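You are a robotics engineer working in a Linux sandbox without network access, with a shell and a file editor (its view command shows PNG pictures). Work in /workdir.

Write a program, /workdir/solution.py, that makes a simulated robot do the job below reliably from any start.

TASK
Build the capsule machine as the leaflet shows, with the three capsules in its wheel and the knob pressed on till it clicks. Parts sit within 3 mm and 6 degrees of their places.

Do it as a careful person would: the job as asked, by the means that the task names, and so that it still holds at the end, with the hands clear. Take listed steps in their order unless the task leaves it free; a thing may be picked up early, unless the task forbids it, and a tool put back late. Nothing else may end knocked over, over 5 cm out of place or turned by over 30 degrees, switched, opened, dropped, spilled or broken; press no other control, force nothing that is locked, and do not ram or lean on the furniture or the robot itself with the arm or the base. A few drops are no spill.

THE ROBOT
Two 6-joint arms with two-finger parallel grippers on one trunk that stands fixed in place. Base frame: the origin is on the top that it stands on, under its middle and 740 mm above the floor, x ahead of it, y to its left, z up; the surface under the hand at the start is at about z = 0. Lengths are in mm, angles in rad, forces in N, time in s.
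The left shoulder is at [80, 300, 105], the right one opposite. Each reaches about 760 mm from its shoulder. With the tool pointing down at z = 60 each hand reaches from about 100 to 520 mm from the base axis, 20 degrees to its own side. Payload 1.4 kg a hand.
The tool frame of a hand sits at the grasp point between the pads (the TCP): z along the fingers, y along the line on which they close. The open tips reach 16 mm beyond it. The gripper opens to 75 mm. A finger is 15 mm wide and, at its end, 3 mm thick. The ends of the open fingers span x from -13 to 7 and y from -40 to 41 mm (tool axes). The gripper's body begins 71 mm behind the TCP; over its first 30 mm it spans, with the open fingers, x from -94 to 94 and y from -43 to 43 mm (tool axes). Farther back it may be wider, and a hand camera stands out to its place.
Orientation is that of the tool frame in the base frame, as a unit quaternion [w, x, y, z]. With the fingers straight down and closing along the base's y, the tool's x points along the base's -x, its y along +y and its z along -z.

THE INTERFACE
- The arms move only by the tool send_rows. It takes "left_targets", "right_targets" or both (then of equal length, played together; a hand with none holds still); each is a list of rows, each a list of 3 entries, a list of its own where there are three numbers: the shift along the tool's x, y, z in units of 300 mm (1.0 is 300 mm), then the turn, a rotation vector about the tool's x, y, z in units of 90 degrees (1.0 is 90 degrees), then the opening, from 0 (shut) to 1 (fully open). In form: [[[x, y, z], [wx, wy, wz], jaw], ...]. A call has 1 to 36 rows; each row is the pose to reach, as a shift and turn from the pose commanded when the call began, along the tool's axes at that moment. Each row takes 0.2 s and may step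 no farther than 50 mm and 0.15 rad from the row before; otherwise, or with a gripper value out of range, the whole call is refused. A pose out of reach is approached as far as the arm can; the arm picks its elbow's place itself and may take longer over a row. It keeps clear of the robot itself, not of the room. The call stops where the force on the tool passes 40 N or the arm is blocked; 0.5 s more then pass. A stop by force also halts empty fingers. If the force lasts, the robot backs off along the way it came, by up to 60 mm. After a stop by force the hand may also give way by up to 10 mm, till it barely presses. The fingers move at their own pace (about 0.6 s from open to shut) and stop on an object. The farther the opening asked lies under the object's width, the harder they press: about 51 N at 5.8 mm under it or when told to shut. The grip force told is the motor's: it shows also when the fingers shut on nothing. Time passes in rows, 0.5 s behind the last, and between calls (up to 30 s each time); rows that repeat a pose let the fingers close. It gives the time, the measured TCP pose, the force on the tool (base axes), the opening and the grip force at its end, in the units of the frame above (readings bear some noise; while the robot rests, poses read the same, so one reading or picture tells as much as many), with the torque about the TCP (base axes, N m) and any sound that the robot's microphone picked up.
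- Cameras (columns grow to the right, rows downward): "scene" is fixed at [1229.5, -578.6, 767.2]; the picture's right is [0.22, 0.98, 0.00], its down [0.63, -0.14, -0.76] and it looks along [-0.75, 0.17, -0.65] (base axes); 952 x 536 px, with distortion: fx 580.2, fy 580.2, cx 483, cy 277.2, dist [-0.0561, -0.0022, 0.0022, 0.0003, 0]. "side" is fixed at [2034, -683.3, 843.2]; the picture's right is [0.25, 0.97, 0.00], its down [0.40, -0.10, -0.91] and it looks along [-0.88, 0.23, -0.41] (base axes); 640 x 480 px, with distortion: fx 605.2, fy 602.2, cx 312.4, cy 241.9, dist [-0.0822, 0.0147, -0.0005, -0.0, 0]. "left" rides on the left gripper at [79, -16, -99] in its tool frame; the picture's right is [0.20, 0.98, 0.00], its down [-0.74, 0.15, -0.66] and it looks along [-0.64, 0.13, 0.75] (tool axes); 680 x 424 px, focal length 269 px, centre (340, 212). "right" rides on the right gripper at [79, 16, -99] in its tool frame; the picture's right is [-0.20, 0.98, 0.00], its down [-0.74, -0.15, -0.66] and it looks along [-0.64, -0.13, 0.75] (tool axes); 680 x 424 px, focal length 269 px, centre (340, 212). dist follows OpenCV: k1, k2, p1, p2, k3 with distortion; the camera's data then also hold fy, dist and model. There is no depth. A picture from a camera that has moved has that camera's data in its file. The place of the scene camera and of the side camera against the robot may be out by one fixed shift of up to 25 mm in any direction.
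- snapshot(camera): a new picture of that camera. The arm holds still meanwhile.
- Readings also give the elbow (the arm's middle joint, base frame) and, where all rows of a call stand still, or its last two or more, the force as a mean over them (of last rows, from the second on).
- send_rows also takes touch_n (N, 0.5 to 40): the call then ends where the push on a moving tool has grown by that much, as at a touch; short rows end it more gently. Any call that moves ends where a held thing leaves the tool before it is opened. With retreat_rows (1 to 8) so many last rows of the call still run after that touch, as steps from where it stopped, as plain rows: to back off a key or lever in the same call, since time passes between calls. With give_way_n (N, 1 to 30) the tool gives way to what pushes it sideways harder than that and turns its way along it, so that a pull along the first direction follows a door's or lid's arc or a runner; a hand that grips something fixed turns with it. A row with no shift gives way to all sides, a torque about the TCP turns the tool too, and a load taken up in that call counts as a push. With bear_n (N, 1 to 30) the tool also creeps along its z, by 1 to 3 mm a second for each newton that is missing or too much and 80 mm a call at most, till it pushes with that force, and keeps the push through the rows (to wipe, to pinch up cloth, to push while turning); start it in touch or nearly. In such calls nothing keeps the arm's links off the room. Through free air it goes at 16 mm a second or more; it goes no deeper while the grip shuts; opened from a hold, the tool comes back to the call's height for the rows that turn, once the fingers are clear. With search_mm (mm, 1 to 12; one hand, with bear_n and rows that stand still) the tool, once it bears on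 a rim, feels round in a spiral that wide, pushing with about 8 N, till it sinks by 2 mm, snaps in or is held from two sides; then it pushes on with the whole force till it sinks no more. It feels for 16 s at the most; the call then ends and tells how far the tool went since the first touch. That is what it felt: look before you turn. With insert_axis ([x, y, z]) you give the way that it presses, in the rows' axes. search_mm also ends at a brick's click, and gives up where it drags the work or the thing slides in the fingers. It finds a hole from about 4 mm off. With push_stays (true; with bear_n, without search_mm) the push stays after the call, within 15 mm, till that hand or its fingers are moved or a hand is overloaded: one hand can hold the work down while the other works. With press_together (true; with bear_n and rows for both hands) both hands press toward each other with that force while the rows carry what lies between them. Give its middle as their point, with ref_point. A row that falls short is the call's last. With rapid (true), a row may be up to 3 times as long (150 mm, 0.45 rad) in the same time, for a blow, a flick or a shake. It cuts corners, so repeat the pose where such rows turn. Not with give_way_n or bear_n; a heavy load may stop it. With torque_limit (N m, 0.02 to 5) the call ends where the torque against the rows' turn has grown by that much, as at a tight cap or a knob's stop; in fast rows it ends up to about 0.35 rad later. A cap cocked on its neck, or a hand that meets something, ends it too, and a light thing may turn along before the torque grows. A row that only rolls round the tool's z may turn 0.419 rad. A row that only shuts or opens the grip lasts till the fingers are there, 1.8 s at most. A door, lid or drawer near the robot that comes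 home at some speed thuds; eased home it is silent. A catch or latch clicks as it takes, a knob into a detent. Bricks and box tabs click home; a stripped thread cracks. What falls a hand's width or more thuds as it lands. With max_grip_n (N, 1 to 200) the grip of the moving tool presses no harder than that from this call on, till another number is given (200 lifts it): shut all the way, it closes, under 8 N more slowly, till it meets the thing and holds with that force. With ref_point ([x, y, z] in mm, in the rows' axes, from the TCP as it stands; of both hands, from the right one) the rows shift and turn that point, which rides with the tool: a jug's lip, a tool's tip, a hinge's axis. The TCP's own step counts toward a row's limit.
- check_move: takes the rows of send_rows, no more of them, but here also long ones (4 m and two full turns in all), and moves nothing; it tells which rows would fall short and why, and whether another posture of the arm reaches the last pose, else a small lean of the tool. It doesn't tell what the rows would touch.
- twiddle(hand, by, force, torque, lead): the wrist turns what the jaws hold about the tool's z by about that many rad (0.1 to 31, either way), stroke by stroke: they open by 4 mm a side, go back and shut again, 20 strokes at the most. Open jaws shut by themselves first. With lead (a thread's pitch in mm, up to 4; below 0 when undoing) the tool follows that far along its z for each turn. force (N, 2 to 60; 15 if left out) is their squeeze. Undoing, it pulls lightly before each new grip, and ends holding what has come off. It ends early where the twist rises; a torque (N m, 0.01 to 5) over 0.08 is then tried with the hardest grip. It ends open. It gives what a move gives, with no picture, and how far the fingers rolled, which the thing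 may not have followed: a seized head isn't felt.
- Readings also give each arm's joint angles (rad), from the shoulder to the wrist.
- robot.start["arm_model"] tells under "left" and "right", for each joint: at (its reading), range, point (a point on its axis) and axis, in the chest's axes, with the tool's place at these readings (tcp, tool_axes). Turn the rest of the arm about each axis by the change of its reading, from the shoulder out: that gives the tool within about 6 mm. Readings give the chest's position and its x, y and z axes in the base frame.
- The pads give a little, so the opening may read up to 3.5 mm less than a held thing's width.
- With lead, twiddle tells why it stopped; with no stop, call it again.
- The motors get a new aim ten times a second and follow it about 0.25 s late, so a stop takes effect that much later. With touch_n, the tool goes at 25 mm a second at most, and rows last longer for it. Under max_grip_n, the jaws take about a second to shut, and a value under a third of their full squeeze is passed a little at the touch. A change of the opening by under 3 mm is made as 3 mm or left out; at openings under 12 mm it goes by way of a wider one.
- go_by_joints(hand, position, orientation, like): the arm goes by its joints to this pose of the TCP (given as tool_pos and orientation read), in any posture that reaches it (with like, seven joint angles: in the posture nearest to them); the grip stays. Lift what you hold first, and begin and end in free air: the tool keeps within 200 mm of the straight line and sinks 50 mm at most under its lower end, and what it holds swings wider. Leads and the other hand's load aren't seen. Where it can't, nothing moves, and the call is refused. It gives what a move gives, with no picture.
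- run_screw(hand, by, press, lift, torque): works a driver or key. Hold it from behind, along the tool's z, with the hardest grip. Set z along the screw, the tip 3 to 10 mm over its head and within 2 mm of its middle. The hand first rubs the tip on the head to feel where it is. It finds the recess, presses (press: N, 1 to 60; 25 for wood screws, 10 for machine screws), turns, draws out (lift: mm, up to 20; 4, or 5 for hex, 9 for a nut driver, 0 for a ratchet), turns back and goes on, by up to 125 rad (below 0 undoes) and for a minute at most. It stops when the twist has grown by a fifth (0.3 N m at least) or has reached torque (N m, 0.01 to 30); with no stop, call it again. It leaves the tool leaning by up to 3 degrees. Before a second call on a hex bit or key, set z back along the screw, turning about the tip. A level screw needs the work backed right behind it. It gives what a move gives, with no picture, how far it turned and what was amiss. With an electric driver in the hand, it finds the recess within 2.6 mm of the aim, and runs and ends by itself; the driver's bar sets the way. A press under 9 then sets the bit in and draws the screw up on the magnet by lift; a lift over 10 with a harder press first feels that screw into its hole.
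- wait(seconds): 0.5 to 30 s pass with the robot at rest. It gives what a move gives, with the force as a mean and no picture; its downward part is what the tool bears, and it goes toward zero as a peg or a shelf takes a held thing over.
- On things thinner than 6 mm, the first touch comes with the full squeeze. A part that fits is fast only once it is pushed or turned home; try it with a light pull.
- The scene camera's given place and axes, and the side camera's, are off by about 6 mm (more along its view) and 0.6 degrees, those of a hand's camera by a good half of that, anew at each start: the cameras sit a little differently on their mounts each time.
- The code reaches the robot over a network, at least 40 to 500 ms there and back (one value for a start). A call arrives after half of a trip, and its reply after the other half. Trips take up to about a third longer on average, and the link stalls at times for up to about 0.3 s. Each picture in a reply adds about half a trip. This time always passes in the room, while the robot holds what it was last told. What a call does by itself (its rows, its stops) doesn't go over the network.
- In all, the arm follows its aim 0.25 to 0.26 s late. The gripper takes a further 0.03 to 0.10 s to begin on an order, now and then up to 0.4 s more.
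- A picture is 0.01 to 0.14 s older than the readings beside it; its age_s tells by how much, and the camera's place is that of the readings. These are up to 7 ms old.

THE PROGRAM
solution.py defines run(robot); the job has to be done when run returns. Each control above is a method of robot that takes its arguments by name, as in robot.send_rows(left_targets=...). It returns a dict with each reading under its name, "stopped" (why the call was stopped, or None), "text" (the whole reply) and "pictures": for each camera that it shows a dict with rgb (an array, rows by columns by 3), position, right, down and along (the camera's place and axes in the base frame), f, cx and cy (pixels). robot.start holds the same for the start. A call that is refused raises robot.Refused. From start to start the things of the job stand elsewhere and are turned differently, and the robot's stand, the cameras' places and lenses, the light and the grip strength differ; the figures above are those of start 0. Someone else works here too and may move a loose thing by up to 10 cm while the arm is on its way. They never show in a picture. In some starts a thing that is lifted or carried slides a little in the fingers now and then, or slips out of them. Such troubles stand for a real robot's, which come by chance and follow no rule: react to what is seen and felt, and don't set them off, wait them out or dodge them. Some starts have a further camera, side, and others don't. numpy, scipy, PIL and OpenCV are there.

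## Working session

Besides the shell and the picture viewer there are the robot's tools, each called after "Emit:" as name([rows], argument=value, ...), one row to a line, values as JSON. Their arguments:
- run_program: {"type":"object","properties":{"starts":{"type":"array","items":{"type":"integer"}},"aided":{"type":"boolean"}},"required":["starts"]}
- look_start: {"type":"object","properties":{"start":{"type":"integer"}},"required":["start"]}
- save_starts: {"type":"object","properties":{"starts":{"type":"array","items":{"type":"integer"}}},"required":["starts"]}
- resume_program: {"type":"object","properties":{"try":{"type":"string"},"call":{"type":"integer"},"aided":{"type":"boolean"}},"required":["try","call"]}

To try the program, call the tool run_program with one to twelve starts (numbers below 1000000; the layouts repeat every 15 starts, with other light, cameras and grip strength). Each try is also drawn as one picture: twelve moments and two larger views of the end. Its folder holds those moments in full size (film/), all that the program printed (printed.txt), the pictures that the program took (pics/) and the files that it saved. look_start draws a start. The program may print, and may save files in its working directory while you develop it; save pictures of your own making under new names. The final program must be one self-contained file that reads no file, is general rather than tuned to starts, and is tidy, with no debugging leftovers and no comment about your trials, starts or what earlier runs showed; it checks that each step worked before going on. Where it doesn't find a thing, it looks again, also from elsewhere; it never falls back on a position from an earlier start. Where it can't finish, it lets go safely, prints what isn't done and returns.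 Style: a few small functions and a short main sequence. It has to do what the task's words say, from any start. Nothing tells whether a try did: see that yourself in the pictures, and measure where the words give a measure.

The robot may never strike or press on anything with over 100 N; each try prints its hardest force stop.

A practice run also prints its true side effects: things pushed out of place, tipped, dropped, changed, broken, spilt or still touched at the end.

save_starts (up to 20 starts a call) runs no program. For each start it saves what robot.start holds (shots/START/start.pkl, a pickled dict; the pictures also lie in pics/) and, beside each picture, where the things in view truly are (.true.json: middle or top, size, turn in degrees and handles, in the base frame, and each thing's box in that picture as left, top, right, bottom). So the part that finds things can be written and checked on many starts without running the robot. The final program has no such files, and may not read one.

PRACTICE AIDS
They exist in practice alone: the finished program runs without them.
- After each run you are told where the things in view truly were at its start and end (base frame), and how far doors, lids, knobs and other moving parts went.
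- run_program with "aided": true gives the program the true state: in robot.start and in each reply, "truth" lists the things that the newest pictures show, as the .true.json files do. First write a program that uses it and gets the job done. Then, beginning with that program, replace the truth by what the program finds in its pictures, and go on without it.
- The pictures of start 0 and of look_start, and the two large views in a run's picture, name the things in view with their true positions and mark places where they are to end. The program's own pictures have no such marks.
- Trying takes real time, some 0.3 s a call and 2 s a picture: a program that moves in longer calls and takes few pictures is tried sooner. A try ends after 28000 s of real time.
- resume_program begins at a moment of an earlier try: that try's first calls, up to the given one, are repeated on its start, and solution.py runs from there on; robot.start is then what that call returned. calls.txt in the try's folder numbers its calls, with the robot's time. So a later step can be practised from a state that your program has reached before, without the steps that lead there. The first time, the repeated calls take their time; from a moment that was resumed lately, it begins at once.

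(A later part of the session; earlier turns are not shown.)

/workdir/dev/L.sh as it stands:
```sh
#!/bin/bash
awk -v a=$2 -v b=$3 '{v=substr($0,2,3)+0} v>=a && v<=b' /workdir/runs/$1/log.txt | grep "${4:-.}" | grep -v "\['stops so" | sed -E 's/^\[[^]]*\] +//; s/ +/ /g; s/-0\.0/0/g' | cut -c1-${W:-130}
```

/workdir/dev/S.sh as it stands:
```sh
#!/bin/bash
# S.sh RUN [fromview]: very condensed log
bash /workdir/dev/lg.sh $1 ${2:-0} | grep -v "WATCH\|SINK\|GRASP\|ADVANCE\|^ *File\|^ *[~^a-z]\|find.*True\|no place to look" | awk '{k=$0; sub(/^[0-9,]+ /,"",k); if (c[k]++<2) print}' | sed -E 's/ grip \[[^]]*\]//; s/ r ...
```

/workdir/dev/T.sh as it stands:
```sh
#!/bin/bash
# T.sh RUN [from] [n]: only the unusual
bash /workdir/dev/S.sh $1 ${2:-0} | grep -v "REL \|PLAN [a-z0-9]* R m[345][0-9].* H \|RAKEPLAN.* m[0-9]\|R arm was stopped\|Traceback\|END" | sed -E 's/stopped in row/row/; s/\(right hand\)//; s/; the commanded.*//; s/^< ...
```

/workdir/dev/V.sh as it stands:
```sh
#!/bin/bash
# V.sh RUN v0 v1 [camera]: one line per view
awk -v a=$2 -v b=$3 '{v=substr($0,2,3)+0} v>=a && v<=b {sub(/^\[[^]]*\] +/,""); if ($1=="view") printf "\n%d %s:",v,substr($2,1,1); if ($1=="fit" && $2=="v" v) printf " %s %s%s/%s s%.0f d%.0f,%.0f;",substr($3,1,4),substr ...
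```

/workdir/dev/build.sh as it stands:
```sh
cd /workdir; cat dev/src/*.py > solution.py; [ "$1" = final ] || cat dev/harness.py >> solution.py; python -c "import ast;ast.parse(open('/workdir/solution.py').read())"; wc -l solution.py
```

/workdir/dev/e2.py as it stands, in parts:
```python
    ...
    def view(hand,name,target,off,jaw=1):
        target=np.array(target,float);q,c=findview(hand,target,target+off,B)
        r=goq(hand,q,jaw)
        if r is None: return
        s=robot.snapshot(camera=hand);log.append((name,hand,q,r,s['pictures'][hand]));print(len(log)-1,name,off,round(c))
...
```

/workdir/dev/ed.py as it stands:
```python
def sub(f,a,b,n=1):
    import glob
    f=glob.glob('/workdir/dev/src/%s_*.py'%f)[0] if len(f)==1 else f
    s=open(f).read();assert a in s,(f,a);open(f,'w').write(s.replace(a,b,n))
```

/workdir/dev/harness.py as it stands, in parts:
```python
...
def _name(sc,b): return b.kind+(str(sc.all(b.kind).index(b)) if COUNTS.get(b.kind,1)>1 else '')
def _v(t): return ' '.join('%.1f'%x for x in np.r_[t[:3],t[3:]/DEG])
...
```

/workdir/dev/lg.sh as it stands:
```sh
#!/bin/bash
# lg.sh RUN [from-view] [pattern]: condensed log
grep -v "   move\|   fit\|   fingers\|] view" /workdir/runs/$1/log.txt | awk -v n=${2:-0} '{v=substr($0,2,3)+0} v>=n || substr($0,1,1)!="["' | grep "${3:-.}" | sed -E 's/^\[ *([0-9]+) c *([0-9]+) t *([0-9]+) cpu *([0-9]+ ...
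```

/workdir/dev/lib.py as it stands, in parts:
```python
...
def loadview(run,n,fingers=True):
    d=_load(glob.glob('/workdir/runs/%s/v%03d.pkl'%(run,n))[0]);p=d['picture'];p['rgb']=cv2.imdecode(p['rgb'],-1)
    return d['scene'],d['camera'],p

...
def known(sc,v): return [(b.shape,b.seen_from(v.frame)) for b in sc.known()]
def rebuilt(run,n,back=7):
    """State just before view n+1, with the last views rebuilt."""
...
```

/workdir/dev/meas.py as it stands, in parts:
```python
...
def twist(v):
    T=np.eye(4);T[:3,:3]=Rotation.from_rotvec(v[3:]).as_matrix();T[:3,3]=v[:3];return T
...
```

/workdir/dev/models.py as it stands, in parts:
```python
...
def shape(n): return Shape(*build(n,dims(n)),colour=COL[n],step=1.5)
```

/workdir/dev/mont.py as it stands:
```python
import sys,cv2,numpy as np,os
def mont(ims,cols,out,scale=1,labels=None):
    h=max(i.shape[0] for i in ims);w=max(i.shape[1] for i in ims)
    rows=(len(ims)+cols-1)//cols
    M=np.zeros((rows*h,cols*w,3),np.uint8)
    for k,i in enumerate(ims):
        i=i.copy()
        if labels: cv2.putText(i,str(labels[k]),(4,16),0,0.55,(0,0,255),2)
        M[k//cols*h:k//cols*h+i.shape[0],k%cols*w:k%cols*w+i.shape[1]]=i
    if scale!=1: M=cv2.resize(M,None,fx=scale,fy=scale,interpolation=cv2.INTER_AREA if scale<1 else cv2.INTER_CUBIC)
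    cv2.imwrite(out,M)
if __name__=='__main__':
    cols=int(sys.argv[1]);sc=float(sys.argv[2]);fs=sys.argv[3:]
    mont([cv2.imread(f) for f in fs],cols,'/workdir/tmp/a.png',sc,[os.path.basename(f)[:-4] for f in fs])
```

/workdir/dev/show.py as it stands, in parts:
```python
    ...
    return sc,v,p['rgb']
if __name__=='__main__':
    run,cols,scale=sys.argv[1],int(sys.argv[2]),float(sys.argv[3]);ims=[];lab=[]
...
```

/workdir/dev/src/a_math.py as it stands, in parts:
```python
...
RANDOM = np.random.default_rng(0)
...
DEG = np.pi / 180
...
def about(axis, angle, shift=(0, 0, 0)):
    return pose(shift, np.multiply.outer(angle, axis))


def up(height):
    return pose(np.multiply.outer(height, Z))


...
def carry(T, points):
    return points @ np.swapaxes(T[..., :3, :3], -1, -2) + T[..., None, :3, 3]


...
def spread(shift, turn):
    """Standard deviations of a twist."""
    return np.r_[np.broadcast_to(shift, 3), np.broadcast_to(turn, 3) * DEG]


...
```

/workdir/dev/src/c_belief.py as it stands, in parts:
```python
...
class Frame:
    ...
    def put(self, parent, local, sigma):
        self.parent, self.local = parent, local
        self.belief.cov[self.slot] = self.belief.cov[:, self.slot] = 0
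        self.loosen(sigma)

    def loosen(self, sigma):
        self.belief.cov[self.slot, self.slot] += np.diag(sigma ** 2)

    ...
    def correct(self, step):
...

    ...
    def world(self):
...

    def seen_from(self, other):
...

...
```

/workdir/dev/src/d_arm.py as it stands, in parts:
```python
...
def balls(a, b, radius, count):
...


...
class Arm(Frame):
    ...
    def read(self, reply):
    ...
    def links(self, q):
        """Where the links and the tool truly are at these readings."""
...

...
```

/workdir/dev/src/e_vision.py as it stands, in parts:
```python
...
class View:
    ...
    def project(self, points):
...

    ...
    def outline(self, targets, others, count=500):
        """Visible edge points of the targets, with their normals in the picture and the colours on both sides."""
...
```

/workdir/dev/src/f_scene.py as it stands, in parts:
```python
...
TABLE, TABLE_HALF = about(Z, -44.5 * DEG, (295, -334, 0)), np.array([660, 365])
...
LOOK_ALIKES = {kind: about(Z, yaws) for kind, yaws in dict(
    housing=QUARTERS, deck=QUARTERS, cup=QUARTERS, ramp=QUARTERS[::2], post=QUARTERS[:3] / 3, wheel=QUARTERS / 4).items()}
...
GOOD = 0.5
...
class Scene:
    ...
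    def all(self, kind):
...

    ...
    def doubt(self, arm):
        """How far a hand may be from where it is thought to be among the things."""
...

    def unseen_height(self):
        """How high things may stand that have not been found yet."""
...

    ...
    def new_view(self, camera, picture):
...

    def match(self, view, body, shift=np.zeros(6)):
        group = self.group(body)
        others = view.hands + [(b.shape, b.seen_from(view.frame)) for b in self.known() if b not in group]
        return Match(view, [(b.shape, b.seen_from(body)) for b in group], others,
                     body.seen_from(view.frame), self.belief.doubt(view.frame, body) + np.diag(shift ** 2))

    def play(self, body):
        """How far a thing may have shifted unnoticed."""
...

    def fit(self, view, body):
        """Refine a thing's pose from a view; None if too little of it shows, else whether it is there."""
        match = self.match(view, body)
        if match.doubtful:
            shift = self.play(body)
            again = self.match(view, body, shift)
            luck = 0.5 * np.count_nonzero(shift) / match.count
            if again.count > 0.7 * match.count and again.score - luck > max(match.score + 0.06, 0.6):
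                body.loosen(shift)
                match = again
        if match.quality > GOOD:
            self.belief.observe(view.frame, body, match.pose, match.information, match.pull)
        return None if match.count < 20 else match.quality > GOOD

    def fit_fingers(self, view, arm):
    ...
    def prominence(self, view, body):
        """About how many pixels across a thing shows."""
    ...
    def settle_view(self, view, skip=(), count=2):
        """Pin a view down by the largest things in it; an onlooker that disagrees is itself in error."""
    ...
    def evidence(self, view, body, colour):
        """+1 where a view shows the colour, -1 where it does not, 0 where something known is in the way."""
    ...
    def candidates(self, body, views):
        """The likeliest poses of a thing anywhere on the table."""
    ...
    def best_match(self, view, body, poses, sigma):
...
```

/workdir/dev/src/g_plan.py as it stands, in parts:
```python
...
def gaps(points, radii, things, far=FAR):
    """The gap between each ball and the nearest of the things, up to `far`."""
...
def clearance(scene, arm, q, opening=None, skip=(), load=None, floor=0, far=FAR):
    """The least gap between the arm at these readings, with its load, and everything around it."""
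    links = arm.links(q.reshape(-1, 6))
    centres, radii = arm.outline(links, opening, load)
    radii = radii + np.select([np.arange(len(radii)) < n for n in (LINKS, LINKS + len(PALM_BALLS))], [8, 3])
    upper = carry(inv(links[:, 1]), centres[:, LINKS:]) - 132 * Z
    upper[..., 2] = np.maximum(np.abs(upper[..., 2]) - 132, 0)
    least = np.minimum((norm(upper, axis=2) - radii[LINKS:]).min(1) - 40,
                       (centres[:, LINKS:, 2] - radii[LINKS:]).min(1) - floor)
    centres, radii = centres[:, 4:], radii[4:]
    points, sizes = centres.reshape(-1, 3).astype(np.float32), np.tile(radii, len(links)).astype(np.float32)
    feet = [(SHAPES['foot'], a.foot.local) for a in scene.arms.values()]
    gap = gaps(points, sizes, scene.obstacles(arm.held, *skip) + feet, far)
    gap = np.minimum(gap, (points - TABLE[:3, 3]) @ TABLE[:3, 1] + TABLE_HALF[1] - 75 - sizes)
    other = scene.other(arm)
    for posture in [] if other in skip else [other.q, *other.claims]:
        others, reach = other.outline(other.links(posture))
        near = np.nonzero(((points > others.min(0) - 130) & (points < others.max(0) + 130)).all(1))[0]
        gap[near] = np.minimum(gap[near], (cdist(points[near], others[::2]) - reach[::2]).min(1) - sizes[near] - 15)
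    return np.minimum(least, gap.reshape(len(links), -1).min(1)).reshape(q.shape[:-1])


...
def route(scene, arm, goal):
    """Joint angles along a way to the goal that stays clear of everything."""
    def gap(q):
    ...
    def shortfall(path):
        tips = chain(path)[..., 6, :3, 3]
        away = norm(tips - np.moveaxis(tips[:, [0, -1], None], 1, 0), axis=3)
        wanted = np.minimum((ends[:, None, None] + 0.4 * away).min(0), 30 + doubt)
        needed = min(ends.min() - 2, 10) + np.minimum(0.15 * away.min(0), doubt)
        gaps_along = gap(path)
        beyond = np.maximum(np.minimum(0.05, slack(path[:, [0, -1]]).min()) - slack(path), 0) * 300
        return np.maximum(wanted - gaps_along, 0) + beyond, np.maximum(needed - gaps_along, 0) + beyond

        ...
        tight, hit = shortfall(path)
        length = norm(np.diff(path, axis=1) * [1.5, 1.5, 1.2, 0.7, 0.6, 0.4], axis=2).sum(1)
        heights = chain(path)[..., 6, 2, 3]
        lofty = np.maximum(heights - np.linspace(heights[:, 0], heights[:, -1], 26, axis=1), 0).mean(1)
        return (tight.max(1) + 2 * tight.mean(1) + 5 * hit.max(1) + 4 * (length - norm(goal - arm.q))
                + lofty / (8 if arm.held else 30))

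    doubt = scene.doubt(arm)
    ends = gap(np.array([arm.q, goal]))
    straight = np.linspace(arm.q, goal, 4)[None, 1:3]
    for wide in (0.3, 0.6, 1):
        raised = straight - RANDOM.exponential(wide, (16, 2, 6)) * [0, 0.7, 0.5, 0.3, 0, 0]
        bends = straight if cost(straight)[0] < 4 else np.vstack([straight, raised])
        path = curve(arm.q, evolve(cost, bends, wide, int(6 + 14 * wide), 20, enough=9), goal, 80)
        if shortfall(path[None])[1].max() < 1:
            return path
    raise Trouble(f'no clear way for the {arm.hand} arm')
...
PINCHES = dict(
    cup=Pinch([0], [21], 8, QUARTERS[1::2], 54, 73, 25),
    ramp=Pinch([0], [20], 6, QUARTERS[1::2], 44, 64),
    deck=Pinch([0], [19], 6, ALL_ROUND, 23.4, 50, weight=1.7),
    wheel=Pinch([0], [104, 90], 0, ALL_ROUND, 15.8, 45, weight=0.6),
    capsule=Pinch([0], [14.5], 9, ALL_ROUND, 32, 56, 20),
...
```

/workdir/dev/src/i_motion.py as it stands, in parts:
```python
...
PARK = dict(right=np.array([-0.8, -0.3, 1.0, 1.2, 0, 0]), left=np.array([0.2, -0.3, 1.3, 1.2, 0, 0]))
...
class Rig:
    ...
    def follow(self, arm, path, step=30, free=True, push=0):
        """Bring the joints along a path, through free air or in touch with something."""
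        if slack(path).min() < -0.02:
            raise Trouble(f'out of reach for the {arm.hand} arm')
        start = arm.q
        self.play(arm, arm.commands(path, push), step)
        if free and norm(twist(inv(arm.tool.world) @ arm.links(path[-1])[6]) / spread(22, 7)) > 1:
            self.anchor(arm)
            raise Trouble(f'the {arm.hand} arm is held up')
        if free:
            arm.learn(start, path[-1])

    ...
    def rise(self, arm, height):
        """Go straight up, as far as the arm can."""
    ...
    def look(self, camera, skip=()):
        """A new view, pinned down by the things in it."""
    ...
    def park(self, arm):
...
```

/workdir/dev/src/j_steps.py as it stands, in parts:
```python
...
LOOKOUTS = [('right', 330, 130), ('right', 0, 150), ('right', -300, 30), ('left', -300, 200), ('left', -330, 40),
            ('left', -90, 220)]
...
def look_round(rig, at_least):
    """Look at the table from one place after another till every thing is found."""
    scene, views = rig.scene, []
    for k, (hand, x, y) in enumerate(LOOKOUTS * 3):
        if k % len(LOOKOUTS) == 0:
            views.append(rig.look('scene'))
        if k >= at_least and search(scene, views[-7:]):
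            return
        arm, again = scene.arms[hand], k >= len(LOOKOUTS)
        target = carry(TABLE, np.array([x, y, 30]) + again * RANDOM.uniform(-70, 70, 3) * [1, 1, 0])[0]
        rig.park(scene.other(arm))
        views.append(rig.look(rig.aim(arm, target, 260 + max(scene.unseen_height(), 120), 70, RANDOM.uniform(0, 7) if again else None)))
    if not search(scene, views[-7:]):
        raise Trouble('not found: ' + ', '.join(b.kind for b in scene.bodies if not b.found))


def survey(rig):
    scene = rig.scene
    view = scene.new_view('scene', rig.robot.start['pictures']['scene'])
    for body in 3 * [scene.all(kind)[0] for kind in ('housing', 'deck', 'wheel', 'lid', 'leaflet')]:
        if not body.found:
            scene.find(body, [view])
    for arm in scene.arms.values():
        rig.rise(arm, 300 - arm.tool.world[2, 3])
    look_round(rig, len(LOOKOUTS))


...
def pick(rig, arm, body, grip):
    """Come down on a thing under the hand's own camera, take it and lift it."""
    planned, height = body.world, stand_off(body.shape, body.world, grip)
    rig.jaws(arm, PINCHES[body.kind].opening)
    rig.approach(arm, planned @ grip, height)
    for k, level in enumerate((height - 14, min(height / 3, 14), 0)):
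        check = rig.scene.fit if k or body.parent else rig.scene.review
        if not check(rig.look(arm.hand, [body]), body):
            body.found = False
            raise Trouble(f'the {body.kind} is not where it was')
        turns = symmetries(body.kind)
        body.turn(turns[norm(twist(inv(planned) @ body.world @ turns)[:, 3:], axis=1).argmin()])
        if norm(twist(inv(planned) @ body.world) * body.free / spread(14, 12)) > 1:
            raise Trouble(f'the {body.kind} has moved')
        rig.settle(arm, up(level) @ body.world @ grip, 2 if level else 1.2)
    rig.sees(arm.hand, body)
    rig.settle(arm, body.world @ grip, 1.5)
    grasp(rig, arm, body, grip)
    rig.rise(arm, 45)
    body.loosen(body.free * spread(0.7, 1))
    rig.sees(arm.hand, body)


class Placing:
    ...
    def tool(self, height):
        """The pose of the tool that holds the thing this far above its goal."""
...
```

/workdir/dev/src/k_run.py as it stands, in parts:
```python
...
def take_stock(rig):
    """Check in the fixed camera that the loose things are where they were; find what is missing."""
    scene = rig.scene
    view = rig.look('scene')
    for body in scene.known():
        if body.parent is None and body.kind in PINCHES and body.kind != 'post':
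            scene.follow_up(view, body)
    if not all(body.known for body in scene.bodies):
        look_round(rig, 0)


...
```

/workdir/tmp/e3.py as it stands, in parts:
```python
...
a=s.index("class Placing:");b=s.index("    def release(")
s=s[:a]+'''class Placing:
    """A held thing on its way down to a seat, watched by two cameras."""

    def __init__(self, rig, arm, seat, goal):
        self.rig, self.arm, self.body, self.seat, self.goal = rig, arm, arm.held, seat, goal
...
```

View /workdir/tmp/a.png

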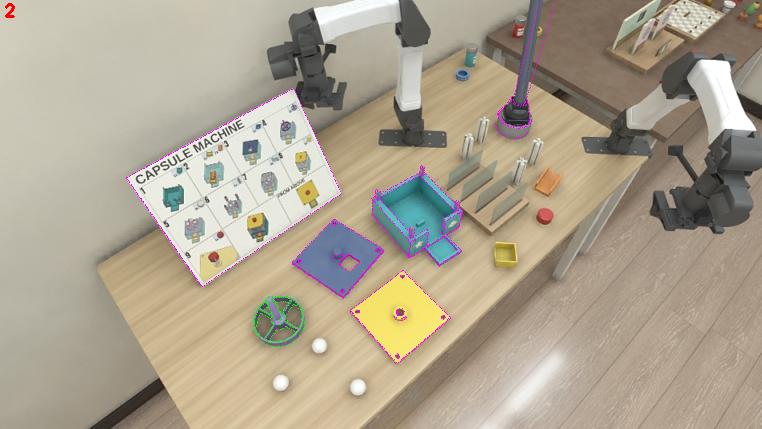

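```bash
cd /workdir; cat > tmp/t2.py <<'E'
exec(open('/workdir/dev/lib.py').read())
sc,cam,p=loadview('025_start30',2);v=sc.new_view(cam,p);sc.settle_view(v)
L=sc.all('leaflet')[0];a=sc.arms['right'];l=sc.arms['left']
route(sc,l,PARK['left']);l.q=PARK['left'];l.correct(np.zeros(18))
RANDOM.uniform(-70,70,3)
P=np.loadtxt('runs/025_start30/plays.txt');print(P[P[:,1]==1][:3,[0,*range(15,21)]].round())
goal=P[P[:,1]==1][1 if P[P[:,1]==1][2,0]>P[P[:,1]==1][1,0]+1 else 2,15:21]*DEG
for k in range(3):
    path=route(sc,a,goal)[::6];C,R=a.outline(a.links(path));g=gaps(C.reshape(-1,3).astype(np.float32),np.tile(R,len(path)),[(L.shape,L.world)],200).reshape(len(path),-1)
    print(g.min(1).round(),clearance(sc,a,path,floor=sc.unseen_height(),far=80).round(),sc.unseen_height(),sc.doubt(a))
E
python tmp/t2.py; sed -n 6,9p runs/025_start30/calls.txt | cut -c1-200
```

```text
[[  3. -74.  -3.  98.  83.   1. -74.]
 [  9. -29.  17.  71.  55. -20. 110.]
 [ 12. -12. -13.  98.  78. -32.  62.]]
[ -6.  -9.   2.  -4. -14.  -5.  23.  52.  68.  81. 101. 123. 149. 174.] [-77. -46. -30. -10. -14.  -5.  23.  52.  68.  80.  80.  80.  80.  80.] 94.0 41.18562716804591
[ -6.  -8.   3.  -1. -12.   2.  33.  67.  89.  98. 113. 134. 155. 175.] [-77. -46. -29.  -9. -12.   2.  33.  61.  80.  80.  80.  80.  80.  80.] 94.0 41.18562716804591
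[ -6. -12.   3.  -1.  -6.   4.  35.  70.  93. 103. 117. 137. 158. 175.] [-77. -46. -29.  -8.  -6.   4.  35.  64.  80.  80.  80.  80.  80.  80.] 94.0 41.18562716804591
6 11.5 s send_rows
7 15.9 s send_rows
8 20.2 s send_rows
9 24.2 s send_rows
```

```bash
cd /workdir; python - <<'E'
exec(open('dev/ed.py').read())
sub('g','''        wanted = np.minimum((ends[:, None, None] + 0.4 * away).min(0), 30 + doubt)
        needed = min(ends.min() - 2, 10) + np.minimum(0.15 * away.min(0), doubt)
''','''        wanted = np.minimum((ends + away * np.where(ends < 0, 0.8, 0.4)).min(0), 30 + doubt)
        needed = np.minimum(ends - 2 + away * np.where(ends < 0, 0.4, 0.15), 10 + np.minimum(0.15 * away, doubt)).min(0)
''')
sub('g',"ends = gap(np.array([arm.q, goal]))","ends = gap(np.array([arm.q, goal]))[:, None, None]")
sub('g',"+ TABLE_HALF[1] - 75 - sizes","+ TABLE_HALF[1] - sizes")
sub('f',"else match.quality > GOOD","else bool(match.quality > GOOD)")
sub('j',"        rig.rise(arm, 300 - arm.tool.world[2, 3])","        rig.follow(arm, np.linspace(arm.q, np.r_[arm.q[0], -0.45, 1, 1.3, arm.q[4:]], 30))")
sub('k',"body.kind in PINCHES and body.kind != 'post'","body.kind not in ('mast', 'rack', 'post')")
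E
bash dev/build.sh; python - <<'E'
exec(open('/workdir/dev/lib.py').read())
sc,cam,p=loadview('025_start30',2);a=sc.arms['right'];q0=np.array([-74,-3.8,106.4,75.7,-1,-74])*DEG
path=np.linspace(q0,np.r_[q0[0],-.45,1,1.3,q0[4:]],7);L=sc.all('leaflet')[0]
print(a.links(path)[:,6,:3,3].round().tolist(),clearance(sc,a,path,far=90).round())
E
W=120 bash dev/V.sh 025_start37 171 176; W=120 bash dev/L.sh 025_start37 171 173 "move r\|PLAN\|TROU"| sed -E 's/\] \[[^]]*\] F/] F/' | head -8;  bash dev/lg.sh 025_start37 173 "find\|PLAN\|REL"|cut -c1-100; python dev/show.py 025_start37 3 0.62 172o 173o 198o
```

```text
1959 solution.py
[[91.0, -551.0, 132.0], [98.0, -577.0, 187.0], [103.0, -591.0, 248.0], [103.0, -593.0, 313.0], [99.0, -580.0, 380.0], [92.0, -553.0, 445.0], [80.0, -513.0, 505.0]] [-7. -2. -1.  5. 16. 33. 54.]
171 r: hous T.60/123 s1 d3,0; lid N.00/0 s0 d0,0; knob F.36/80 s1 d0,0;
172 r: hous T.56/109 s1 d2,0; lid N.00/0 s0 d0,0; knob F.34/60 s2 d0,0; post T.74/90 s1 d1,0;
173 r: hous F.42/93 s1 d0,0; lid N.00/0 s0 d0,0; knob F.24/26 s1 d0,0; post N.00/10 s0 d0,0;
174 s: hous T.63/265 s0 d0,0; lid T.75/286 s0 d0,0; lid T.75/286 s0 d0,0; knob T.71/88 s0 d0,0;
175 s: hous T.63/265 s1 d0,0; lid T.75/286 s0 d0,0;
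176 r: knob T.83/113 s4 d5,0;
move r 14 to [ 69. -122. 108.] miss [-0.4 -2.8 -0.5] F [-1. 1. 1.] open 42.8
move r 3 to [ 69. -122. 108.] miss [-0.6 0.7 0.1] F [-0. 0. 0.] open 42.8
move r 28 to [ 69. -122. 80.] miss [ 1. -1.8 -0.3] F [-1. 0. 2.] open 42.8
move r 2 to [ 69. -122. 80.] miss [0.3 1.4 0.8] F [ 1. -0. -1.] open 42.8
TROUBLE the post is not where it was
move r 30 to [ 70. -120. 111.] miss [-1.1 2.3 0.5] F [ 0. -1. -2.] open 42.8
move r 537 to [ 245. -490. 458.] miss [-0.3 -0.9 5.3] F [ 0. -0. 2.] open 42.8
175,628 find post1 True 68.9 -126.2 0 0 0 -32.0
175,628 PLAN post0 right merit 48 tilt 16 grip [ 0. 0. 54.] to housing 68.0 68.0 80.0 0 0 90.0
199,721 PLAN post0 right merit 51 tilt 17 grip [ 1. -1. 58.] to housing -68.0 -68.0 80.0 0 0 90.0
200,728 PLAN post0 right merit 51 tilt 17 grip [ 1. -1. 58.] to housing -68.0 -68.0 80.0 0 0 90.0
201,734 PLAN post0 right merit 51 tilt 17 grip [ 1. -1. 58.] to housing -68.0 -68.0 80.0 0 0 90.0
202,740 PLAN post0 right merit 51 tilt 17 grip [ 1. -1. 58.] to housing -68.0 -68.0 80.0 0 0 90.0
```

View /workdir/tmp/a.png

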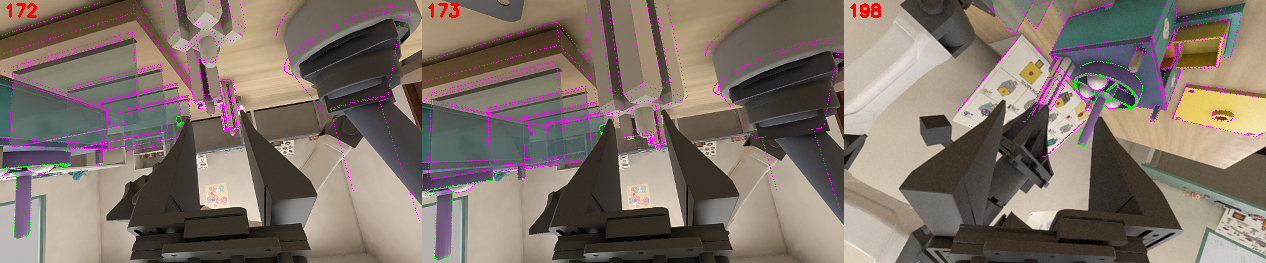

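```bash
cd /workdir; python - <<'E'
exec(open('/workdir/dev/lib.py').read())
sc,cam,p=loadview('025_start37',173);v=sc.new_view(cam,p);sc.fit_fingers(v,sc.arms[cam])
for b in sc.all('post'): print(_v(twist(b.world)),sc.match(v,b).count)
E
W=120 bash dev/V.sh 025_start37 176 180; bash dev/lg.sh 025_start37 176 "GRASP\|WATCH\|SINK"|cut -c1-100 | head -16;  W=120 bash dev/L.sh 025_start37 196 199 "move r"| sed -E 's/\] \[[^]]*\] F/] F/' | tail -12 | head -9
```

```text
158.4 1.5 0.0 0.0 0.0 18.6 109
69.4 -121.5 0.0 0.0 0.0 -42.5 10
11.1 -170.2 0.0 0.0 0.0 -3.3 246
-35.1 -265.3 0.0 0.0 0.0 -4.3 0
176 r: knob T.83/113 s4 d5,0;
177 r: knob T.82/109 s4 d2,0; post T.80/171 s2 d1,0;
178 r: knob T.82/78 s2 d2,0; post T.78/169 s2 d1,0;
179 r: post T.80/156 s2 d1,0;
180 r: knob T.84/100 s4 d4,1; post F.49/149 s1 d0,0;
179,643 GRASP off 0.5 0.2 -0.6 -0.1 0 -0.2 -> 0.6 0 -1.0 0.1 0.1 -0.1 open 21.3 54.7
182,651 WATCH post -14.1 3.5 49.0 1.0 3.0 -0.4 | m28 TRUE -14.4 4.5 4.0 yaw 0
184,658 WATCH post -12.3 6.0 37.2 1.2 2.9 -0.1 | m28 TRUE -14.2 5.9 0 yaw 0
186,665 WATCH post -12.9 6.4 41.4 1.3 3.2 0.7 | m28 TRUE -13.6 5.1 0 yaw 1.0
188,672 WATCH post -12.4 6.8 40.7 1.4 2.6 0.1 | m28 TRUE -13.5 6.5 0 yaw 0
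188,686 SINK post -9.2 6.4 37.2 1.6 2.5 -0.4 | m28 
190,688 WATCH post -11.3 8.3 40.6 2.3 3.2 -0.5 | m28 TRUE -12.7 7.1 0 yaw -1.0
192,691 WATCH post -11.3 9.1 40.8 3.1 3.6 0.8 | m28 TRUE -12.7 7.1 0 yaw 0
194,698 WATCH post -11.7 8.8 40.6 2.0 2.6 -0.2 | m28 TRUE -13.3 7.9 0 yaw -1.0
196,705 WATCH post -11.7 8.9 40.3 2.1 2.6 0.1 | m28 TRUE -11.9 7.8 0 yaw 0
198,712 WATCH post -11.7 9.1 39.8 2.1 2.7 -0.4 | m28 TRUE -12.5 8.5 0 yaw -1.0
move r 12 to [ 260. -275. 174.] miss [10.7 2.6 3.6] F [ 2. 7. 30.] open 20.8
move r 11 to [ 260. -275. 174.] miss [10.7 2.2 3.5] F [ 1. 7. 30.] open 20.8
move r 11 to [ 260. -275. 174.] miss [10.7 2.1 3.5] F [-0. 8. 32.] open 20.8
move r 11 to [ 260. -275. 174.] miss [11.1 2.3 2.7] F [-2. 6. 35.] open 20.8
move r 12 to [ 260. -275. 174.] miss [10.8 2. 2.6] F [ 2. 7. 36.] open 20.8
move r 12 to [ 260. -275. 174.] miss [10.9 2.2 3.4] F [-1. 6. 38.] open 20.8
move r 11 to [ 260. -275. 174.] miss [10.8 1.7 3.3] F [-1. 7. 39.] open 20.8
move r 30 to [ 273. -274. 211.] miss [ 5.3 -3.9 -14.1] F [-0. 2. -3.] open 20.8
move r 8 to [ 462. -306. 180.] miss [ 0.9 -7.6 -15.5] F [-2. -0. 0.] open 20.8
```

```bash
cd /workdir; python - <<'E'
exec(open('dev/ed.py').read())
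sub('f','''        if match.doubtful:
            shift = self.play(body)
            again = self.match(view, body, shift)
            luck = 0.5 * np.count_nonzero(shift) / match.count
            if again.count > 0.7 * match.count and again.score - luck > max(match.score + 0.06, 0.6):
                body.loosen(shift)
                match = again
''','''        held = any(arm.held is body for arm in self.arms.values())
        for shift in self.play(body) * [[1] * 6, [1.5, 1.5, 5, 2, 2, 1]][:1 + held]:
            if match.doubtful:
                again = self.match(view, body, shift)
                luck = 0.5 * np.count_nonzero(shift) / match.count
                if again.count > 0.7 * match.count and again.score - luck > max(match.score + 0.06, 0.6):
                    body.loosen(shift)
                    match = again
''')
sub('i','''        if free and norm(twist(inv(arm.tool.world) @ arm.links(path[-1])[6]) / spread(22, 7)) > 1:
''','''        short = norm(twist(inv(arm.tool.world) @ arm.links(path[-1])[6]) / spread(22, 7))
        if free and (short > 1 or short > 0.15 and norm(arm.force) > 16):
''')
E
bash dev/build.sh; python - <<'E'
exec(open('/workdir/dev/lib.py').read())
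for n in (180,181):
  for k in range(2):
    sc,cam,p=loadview('025_start37',n);RANDOM.random(k);v=sc.new_view(cam,p);b=sc.arms['right'].held;a=b.local;print(n,sc.fit(v,b),_v(twist(inv(a)@b.local)),sc.match(v,b).quality)
sc,cam,p=loadview('025_start37',173);v=sc.new_view(cam,p);sc.fit_fingers(v,sc.arms[cam]);b=sc.all('post')[1]
T=[(b.shape,b.seen_from(v.frame))];print(len(v.outline(T,[])[0]),len(v.outline(T,v.hands)[0]),(norm(v.balls[:,:3],axis=1)-v.balls[:,3]).round()[:9]);v.balls=v.balls[9:];print(len(v.outline(T,v.hands)[0]))
E
python dev/show.py 025_start37 2 0.66 10:150,30,800,460o 025_start43 9:150,30,800,460o
```

```text
1961 solution.py
180 False 0.0 -0.0 0.0 -0.0 -0.0 -0.0 0.4835527
180 False 0.0 -0.0 0.0 -0.0 -0.0 -0.0 0.48304197
181 False 0.0 -0.0 0.0 0.0 -0.0 0.0 0.49846056
181 False 0.0 -0.0 0.0 0.0 -0.0 0.0 0.4919546
108 108 [ 91.  70. 105. 139. 174. 211. 249. 298. 292.]
108
```

View /workdir/tmp/a.png

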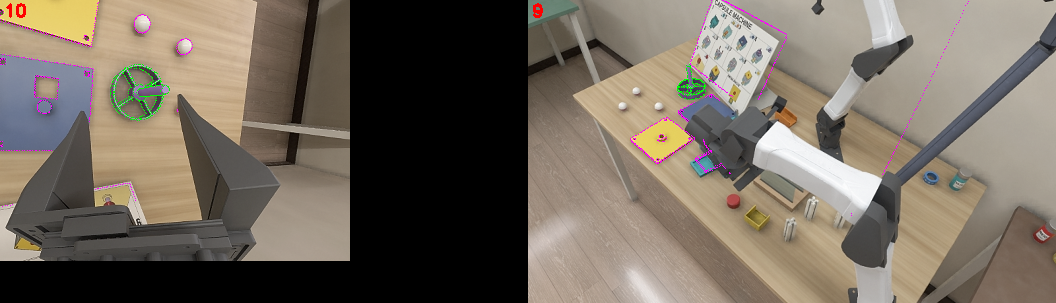

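```bash
cd /workdir; cat > dev/dbgfind.py <<'E'
import sys
exec(open('/workdir/dev/lib.py').read())
def dbg(sc,body,views):
    body.found=False;reach=np.clip(body.shape.bounds.half[0]/10,4,15);sigma=body.free*spread([reach,reach,1.5],[.4,.4,8])
    for T in sc.candidates(body,views):
        body.put(None,T,sigma);out=[]
        for v in sorted(views,key=lambda v:-sc.prominence(v,body))[:3]:
            ms=[]
            for A in T@LOOK_ALIKES.get(body.kind,up([0])): body.put(None,A,sigma);ms.append(sc.match(v,body))
            m=max(ms,key=lambda m:m.score);out.append('v%d%s p%.0f %.2f/%d'%(v.n,v.camera[0],sc.prominence(v,body),m.score,m.count))
        print(' ',body.kind,T[:2,3].round(),*out)
if __name__=='__main__':
    sc=rebuilt(sys.argv[1],int(sys.argv[2]))
    for b in sc.all(sys.argv[3])[int(sys.argv[4]):]: b.found=False
    dbg(sc,sc.all(sys.argv[3])[int(sys.argv[4])],sc.views)
E
python dev/dbgfind.py 025_start43 9 capsule 0; W=100 bash dev/V.sh 025_start43 3 9;  python dev/dbgfind.py 025_start37 9 post 3; bash dev/lg.sh 025_start37 0 "find post3 True"; python - <<'E'
exec(open('/workdir/dev/lib.py').read())
sc,cam,p=loadview('025_start37',173);v=sc.new_view(cam,p);b=sc.all('post')[1]
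T=[(b.shape,b.seen_from(v.frame))];print([(_name(sc,o),n) for o in sc.known() if o is not b and (n:=len(v.outline(T,[(o.shape,o.seen_from(v.frame))])[0]))<100])
E
grep -n "def cast" -A14 dev/src/b_shapes.py | tail -16; python dev/show.py 025_start37 3 0.55 7o 8o 180o
```

```text
  capsule [ 492. -606.] v4r p13 -inf/9 v9s p10 0.41/29 v3r p0 -inf/0
  capsule [ 527. -641.] v4r p12 -inf/0 v9s p10 0.40/27 v3r p0 -inf/0
  capsule [ 529. -646.] v4r p12 -inf/0 v9s p10 0.33/20 v3r p0 -inf/0
  capsule [  47. -469.] v4r p16 -inf/0 v9s p11 0.76/13 v3r p0 -inf/0
  capsule [ 529. -660.] v4r p12 -inf/0 v9s p10 0.41/26 v3r p0 -inf/0
3 r: hous T.68/152 s1 d25,4; deck T.63/357 s2 d7,2;
4 r: hous T.70/278 s1 d3,1; deck T.69/172 s1 d1,0;
5 r: hous T.78/310 s2 d6,1;
6 l: lid T.59/156 s2 d54,3; hous T.80/269 s6 d28,1;
7 l: hous T.81/264 s1 d4,0; lid T.86/97 s3 d23,1;
8 l: hous T.79/258 s1 d4,0; lid T.87/169 s2 d1,0;
9 s: hous F.37/124 s2 d0,0; lid T.79/215 s2 d23,0; deck T.67/59 s4 d2,0;
  post [ 712. -319.] v9s p30 0.13/184 v4r p23 0.14/145 v8l p21 0.14/123
  post [ 551. -143.] v8l p30 0.17/175 v4r p29 0.12/163 v9s p27 0.21/178
  post [ 865. -482.] v4r p18 0.18/142 v8l p16 0.10/122 v6l p13 0.11/84
  post [ 347. -503.] v3r p35 -inf/0 v4r p29 0.17/139 v9s p24 0.10/164
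  post [ -56. -264.] v9s p19 -inf/6 v5r p15 0.01/227 v4r p9 0.22/52
13,39 find post3 True -31.7 -263.4 0 0 0 -4.5
[('post2', 18)]
45:    def cast(self, origin, rays):
46-        """Distance along each ray to the surface, and the normal there."""
47-        spans, rows = [], np.arange(len(rays))
48-        for planes in self.planes:
49-            slope = rays @ planes[:, :3].T + 1e-9
50-            t = -(planes[:, :3] @ origin + planes[:, 3]) / slope
51-            enter, leave = np.where(slope < 0, t, -1e9), np.where(slope < 0, 1e9, t)
52-            i, j = enter.argmax(1), leave.argmin(1)
53-            spans.append((enter[rows, i], leave[rows, j], planes[i, :3], planes[j, :3]))
54-        near, far, normal, _ = spans[0]
55-        for enter, leave, _, inner in spans[1:]:
56-            cut = (enter <= near) & (near < leave)
57-            near[cut], normal[cut] = leave[cut], -inner[cut]
58-        return np.where((0 < near) & (near < far), near, np.inf), normal
59-
```

View /workdir/tmp/a.png

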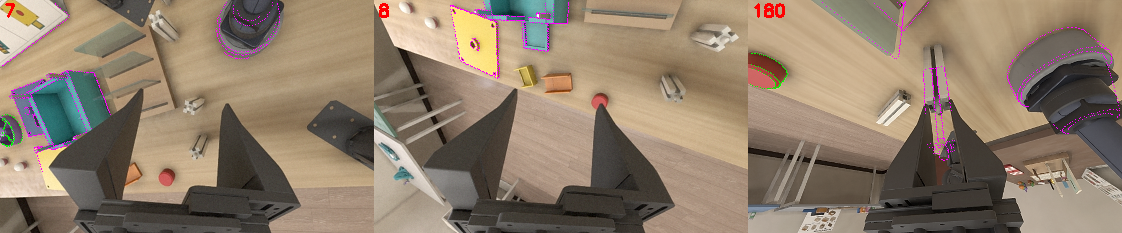

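```bash
cd /workdir; python - <<'E'
exec(open('dev/ed.py').read())
sub('f','''        held = any(arm.held is body for arm in self.arms.values())
        for shift in self.play(body) * [[1] * 6, [1.5, 1.5, 5, 2, 2, 1]][:1 + held]:
            if match.doubtful:
                again = self.match(view, body, shift)
                luck = 0.5 * np.count_nonzero(shift) / match.count
                if again.count > 0.7 * match.count and again.score - luck > max(match.score + 0.06, 0.6):
                    body.loosen(shift)
                    match = again
''','''        if match.doubtful:
            shift, held = self.play(body), any(arm.held is body for arm in self.arms.values())
            luck = 0.5 * np.count_nonzero(shift) / match.count
            for slid in (0, 14, 28, 42) if held else (0,):
                again = self.match(view, body, shift, slid)
                if again.count > 0.7 * match.count and again.score - luck > max(match.score + 0.06, 0.6):
                    body.loosen(shift + spread(slid * Z, 0))
                    match = again
''')
sub('f',"def match(self, view, body, shift=np.zeros(6)):","def match(self, view, body, shift=np.zeros(6), slid=0):")
sub('f','''others,
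                     body.seen_from(view.frame), self''','''others, body.seen_from(view.frame) @ up(-slid),
                     self''')
sub('j',"        if not check(rig.look(arm.hand, [body]), body):","        if check(rig.look(arm.hand, [body]), body) is False:")
sub('j','''        if k % len(LOOKOUTS) == 0:
            views''','''        if k % len(LOOKOUTS) == 0:
            for arm in scene.arms.values() if k else []:
                rig.park(arm)
            views''')
E
bash dev/build.sh; python - <<'E'
exec(open('/workdir/dev/lib.py').read())
for n in (180,181):
    sc,cam,p=loadview('025_start37',n);v=sc.new_view(cam,p);b=sc.arms['right'].held;a=b.local;print(n,sc.fit(v,b),_v(twist(inv(a)@b.local)),sc.match(v,b).quality)
sc=rebuilt('025_start37',9);b=sc.all('post')[3];ims=[]
for v in sc.views[-3:]:
    e=sc.evidence(v,b,'ivory');c=v.project(carry(inv(v.frame.world),np.array([[228,52,60.]]))[0]).astype(int);r=50
    f=lambda im:cv2.resize(np.pad(im,((99,99),(99,99),(0,0)))[c[1]+99-r:c[1]+99+r,c[0]+99-r:c[0]+99+r],(200,200),interpolation=cv2.INTER_NEAREST)
    ims+=[f(v.rgb[...,::-1]),f(np.dstack([(e*127+128).astype(np.uint8)]*3))]
cv2.imwrite('tmp/a.png',np.hstack(ims))
print([_v(twist(p.world)) for p in sc.all('post')[:3]])
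for v in sc.views[-3:]:
    m=sc.best_match(v,b,about(Z,0,(226,54,0))@LOOK_ALIKES['post'],spread([4,4,1.5],[.4,.4,8]));print(m and (m.score,m.count,(v.frame.world@m.pose)[:3,3]))
E
```

```text
1963 solution.py
180 True -0.4 0.5 -43.3 -0.9 0.4 0.9 0.82810366
181 True -0.7 -0.3 -42.5 -0.7 0.4 1.0 0.79962254
['162.4 2.2 0.0 0.0 0.0 18.5', '70.6 -122.0 0.0 0.0 0.0 -41.2', '15.2 -168.7 0.0 0.0 0.0 -3.5']
(np.float64(0.7136414470751073), 264, array([229.04,  56.88,  -0.24]))
(np.float64(0.7255794207998297), 261, array([230.01,  56.26,   0.43]))
(np.float64(0.7658314494024927), 166, array([227.5 ,  59.44,   0.84]))
```

View /workdir/tmp/a.png

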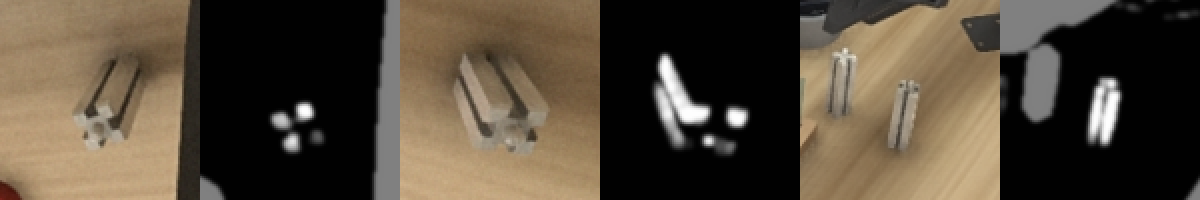

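```bash
cd /workdir; for r in 42 34; do bash dev/lg.sh 025_start$r | grep -A1 "does not sit" | grep REL | cut -c1-110; done; C=100 bash dev/T.sh 025_start43 73 20 | grep -v leant; tail -4 runs/025_start43/log.txt | head -2 | cut -c1-100; W=130 bash dev/V.sh 025_start31 238 239; W=130 bash dev/V.sh 025_start31 264 266 r;  W=130 bash dev/V.sh 025_start31 299 303 l; bash dev/lg.sh 025_start44 35 "WATCH\|SINK" | head -8 | cut -c1-100; sed -n '/^def runtruth/,/^def /p' dev/lib.py | head -8
```

```text
146,499 RELEASE capsule -0.7 -1.2 -32.5 0 0 0 | m0 TRUE 0.5 1.0 -30.0 yaw -168.0
41,156 RELEASE cup -1.9 0.4 3.2 1.0 5.9 0.1 | m7 TRUE -1.3 0.6 0 yaw 0
107,360 RAKEPLAN capsule0 r 778 None
110,369 ! wheel has moved
111,376 RAKEPLAN capsule0 r 780 None
117,397 RAKEPLAN capsule0 r 780 None
119,401 TROUBLE out of reach for the R arm
163,558 PLAN capsule2 R m26 tilt 40 to H -34 0 110 0 0 -45
190,645 ! capsule is not where it was
205,700 ! capsule does not sit in its place
207,708 RAKEPLAN capsule0 r 321 None
213,728 RAKEPLAN capsule0 r 321 None
222,749 RAKEPLAN capsule0 r 320 None
231,781 RAKEPLAN capsule0 r 320 None
244,822 TROUBLE no grip brings the capsule to its place
245,828 TROUBLE no grip brings the capsule to its place
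Trouble: no grip brings the capsule to its place
    raise Trouble(f'no grip brings the {body.kind} to its place')
<run_path>.Trouble: no grip brings the capsule to its place
238 r: hous T.59/108 s1 d1,0; lid F.37/191 s3 d0,0; pane T.70/118 s2 d1,0;
239 r: hous T.51/85 s1 d1,0; lid F.43/199 s4 d0,0; pane T.86/71 s2 d11,11;
264 r: lid F.16/197 s2 d0,0; hous F.47/138 s2 d0,0; pane T.73/81 s1 d1,1;
266 r: hous T.61/89 s1 d2,0; lid F.29/211 s3 d0,0; pane F.42/178 s2 d0,0;
299 l: hous T.67/141 s2 d3,0;
36,121 WATCH ramp 1.2 1.5 12.9 0.3 -0.2 -0.3 | m9 TRUE 0.9 1.1 13.0 yaw 0
38,125 WATCH ramp 0.2 0.8 16.0 0.2 0 0 | m9 TRUE 0.9 1.1 15.0 yaw 1.0
38,135 SINK ramp 1.0 1.1 6.4 0.1 -0.1 -0.2 | m9 
40,137 WATCH ramp -0.5 0.6 8.1 -0.1 0.1 -0.3 | m9 TRUE -0.5 1.4 8.0 yaw 0
42,140 WATCH ramp -1.0 1.1 13.8 0.1 -0.1 -0.4 | m9 TRUE 1.2 2.5 12.0 yaw 0
42,149 SINK ramp -0.1 1.4 5.9 0 0.4 -0.1 | m9 
44,151 WATCH ramp -1.2 0.6 7.6 -0.3 0.5 -0.1 | m9 TRUE 0.1 0.6 7.0 yaw 0
46,154 WATCH ramp 3.3 2.3 13.2 0.2 -0.1 -0.2 | m9 TRUE 2.6 2.3 12.0 yaw 0
def runtruth(run):
    return load(run.split('start')[1])[1]
def replay(run,upto=None):
```

```bash
cd /workdir; python dev/show.py 025_start31 3 0.62 239o 266o 299o; for r in 025_start31 025_start44 022_start30 022_start34; do grep "fit v.* pane\|PLAN pane\|GRASP" runs/$r/log.txt | sed -E 's/^\[[^]]*\] +//' | awk '/^PLAN/{on=1;printf "| "} /^GRASP/{on=0} /^fit/&&on{printf "%s/%s:%.0f,%.0f ",substr($5,3),substr($6,2),sqrt($9*$9+$10*$10+$11*$11),sqrt($12*$12+$13*$13+$14*$14)}' | cut -c1-330; echo; done
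```

```text
| .81/127:2,1 .70/118:1,0 .86/71:11,11 | .68/127:2,0 .57/143:1,0 .78/70:0,0 .83/61:0,0 | .42/178:0,0 | .70/125:0,1 .63/124:1,0 .56/99:1,0 .77/61:0,0 | | .85/55:9,1 | .80/141:7,2 .67/104:8,2 .58/105:1,0 | .73/115:2,1 | .68/133:3,7 .70/128:1,0 .63/112:0,0 .62/102:1,0 | .64/167:1,2 .81/67:1,1 .64/167:1,1 .82/67:1,0 .52/172:0,0 .84/

| .87/122:3,1 .75/161:2,0 .76/135:1,0 .82/86:1,0 | .85/111:1,1 .81/129:0,0 .76/186:1,0 .62/150:1,0 | .70/110:1,0 .77/127:1,0 .80/131:2,0 .76/113:0,0 | .84/113:1,0 .86/130:1,0 .82/133:2,0 .72/112:1,0 

| .79/119:1,0 .79/138:1,0 .77/140:1,1 .71/112:1,0 | .73/110:1,0 .71/127:0,0 .68/138:1,0 .62/116:1,0 | .77/150:1,0 .79/120:0,0 .78/141:0,0 .77/112:1,0 .49/78:0,0 .76/43:1,0 .86/65:0,0 .64/50:0,1 | .79/70:0,0 .81/64:0,1 .84/16:0,0 | .79/117:1,0 .78/134:1,0 .74/121:1,0 .73/95:1,0 | .62/161:0,0 .72/143:2,1 .64/163:0,0 .66/139:0,0 .0

| .83/123:2,0 .65/123:0,0 .55/138:0,0 .65/163:1,0 | .71/122:1,0 .65/123:0,0 .81/70:1,0 .86/61:0,0 | .71/112:1,0 .70/138:1,0 .74/87:0,0 .41/154:0,0 | .77/77:0,0 .70/45:0,0 .00/7:0,0 | .63/111:1,0 .63/113:1,0 .78/33:8,2 | .79/35:12,2 | .76/36:0,0 | .69/116:2,8 
```

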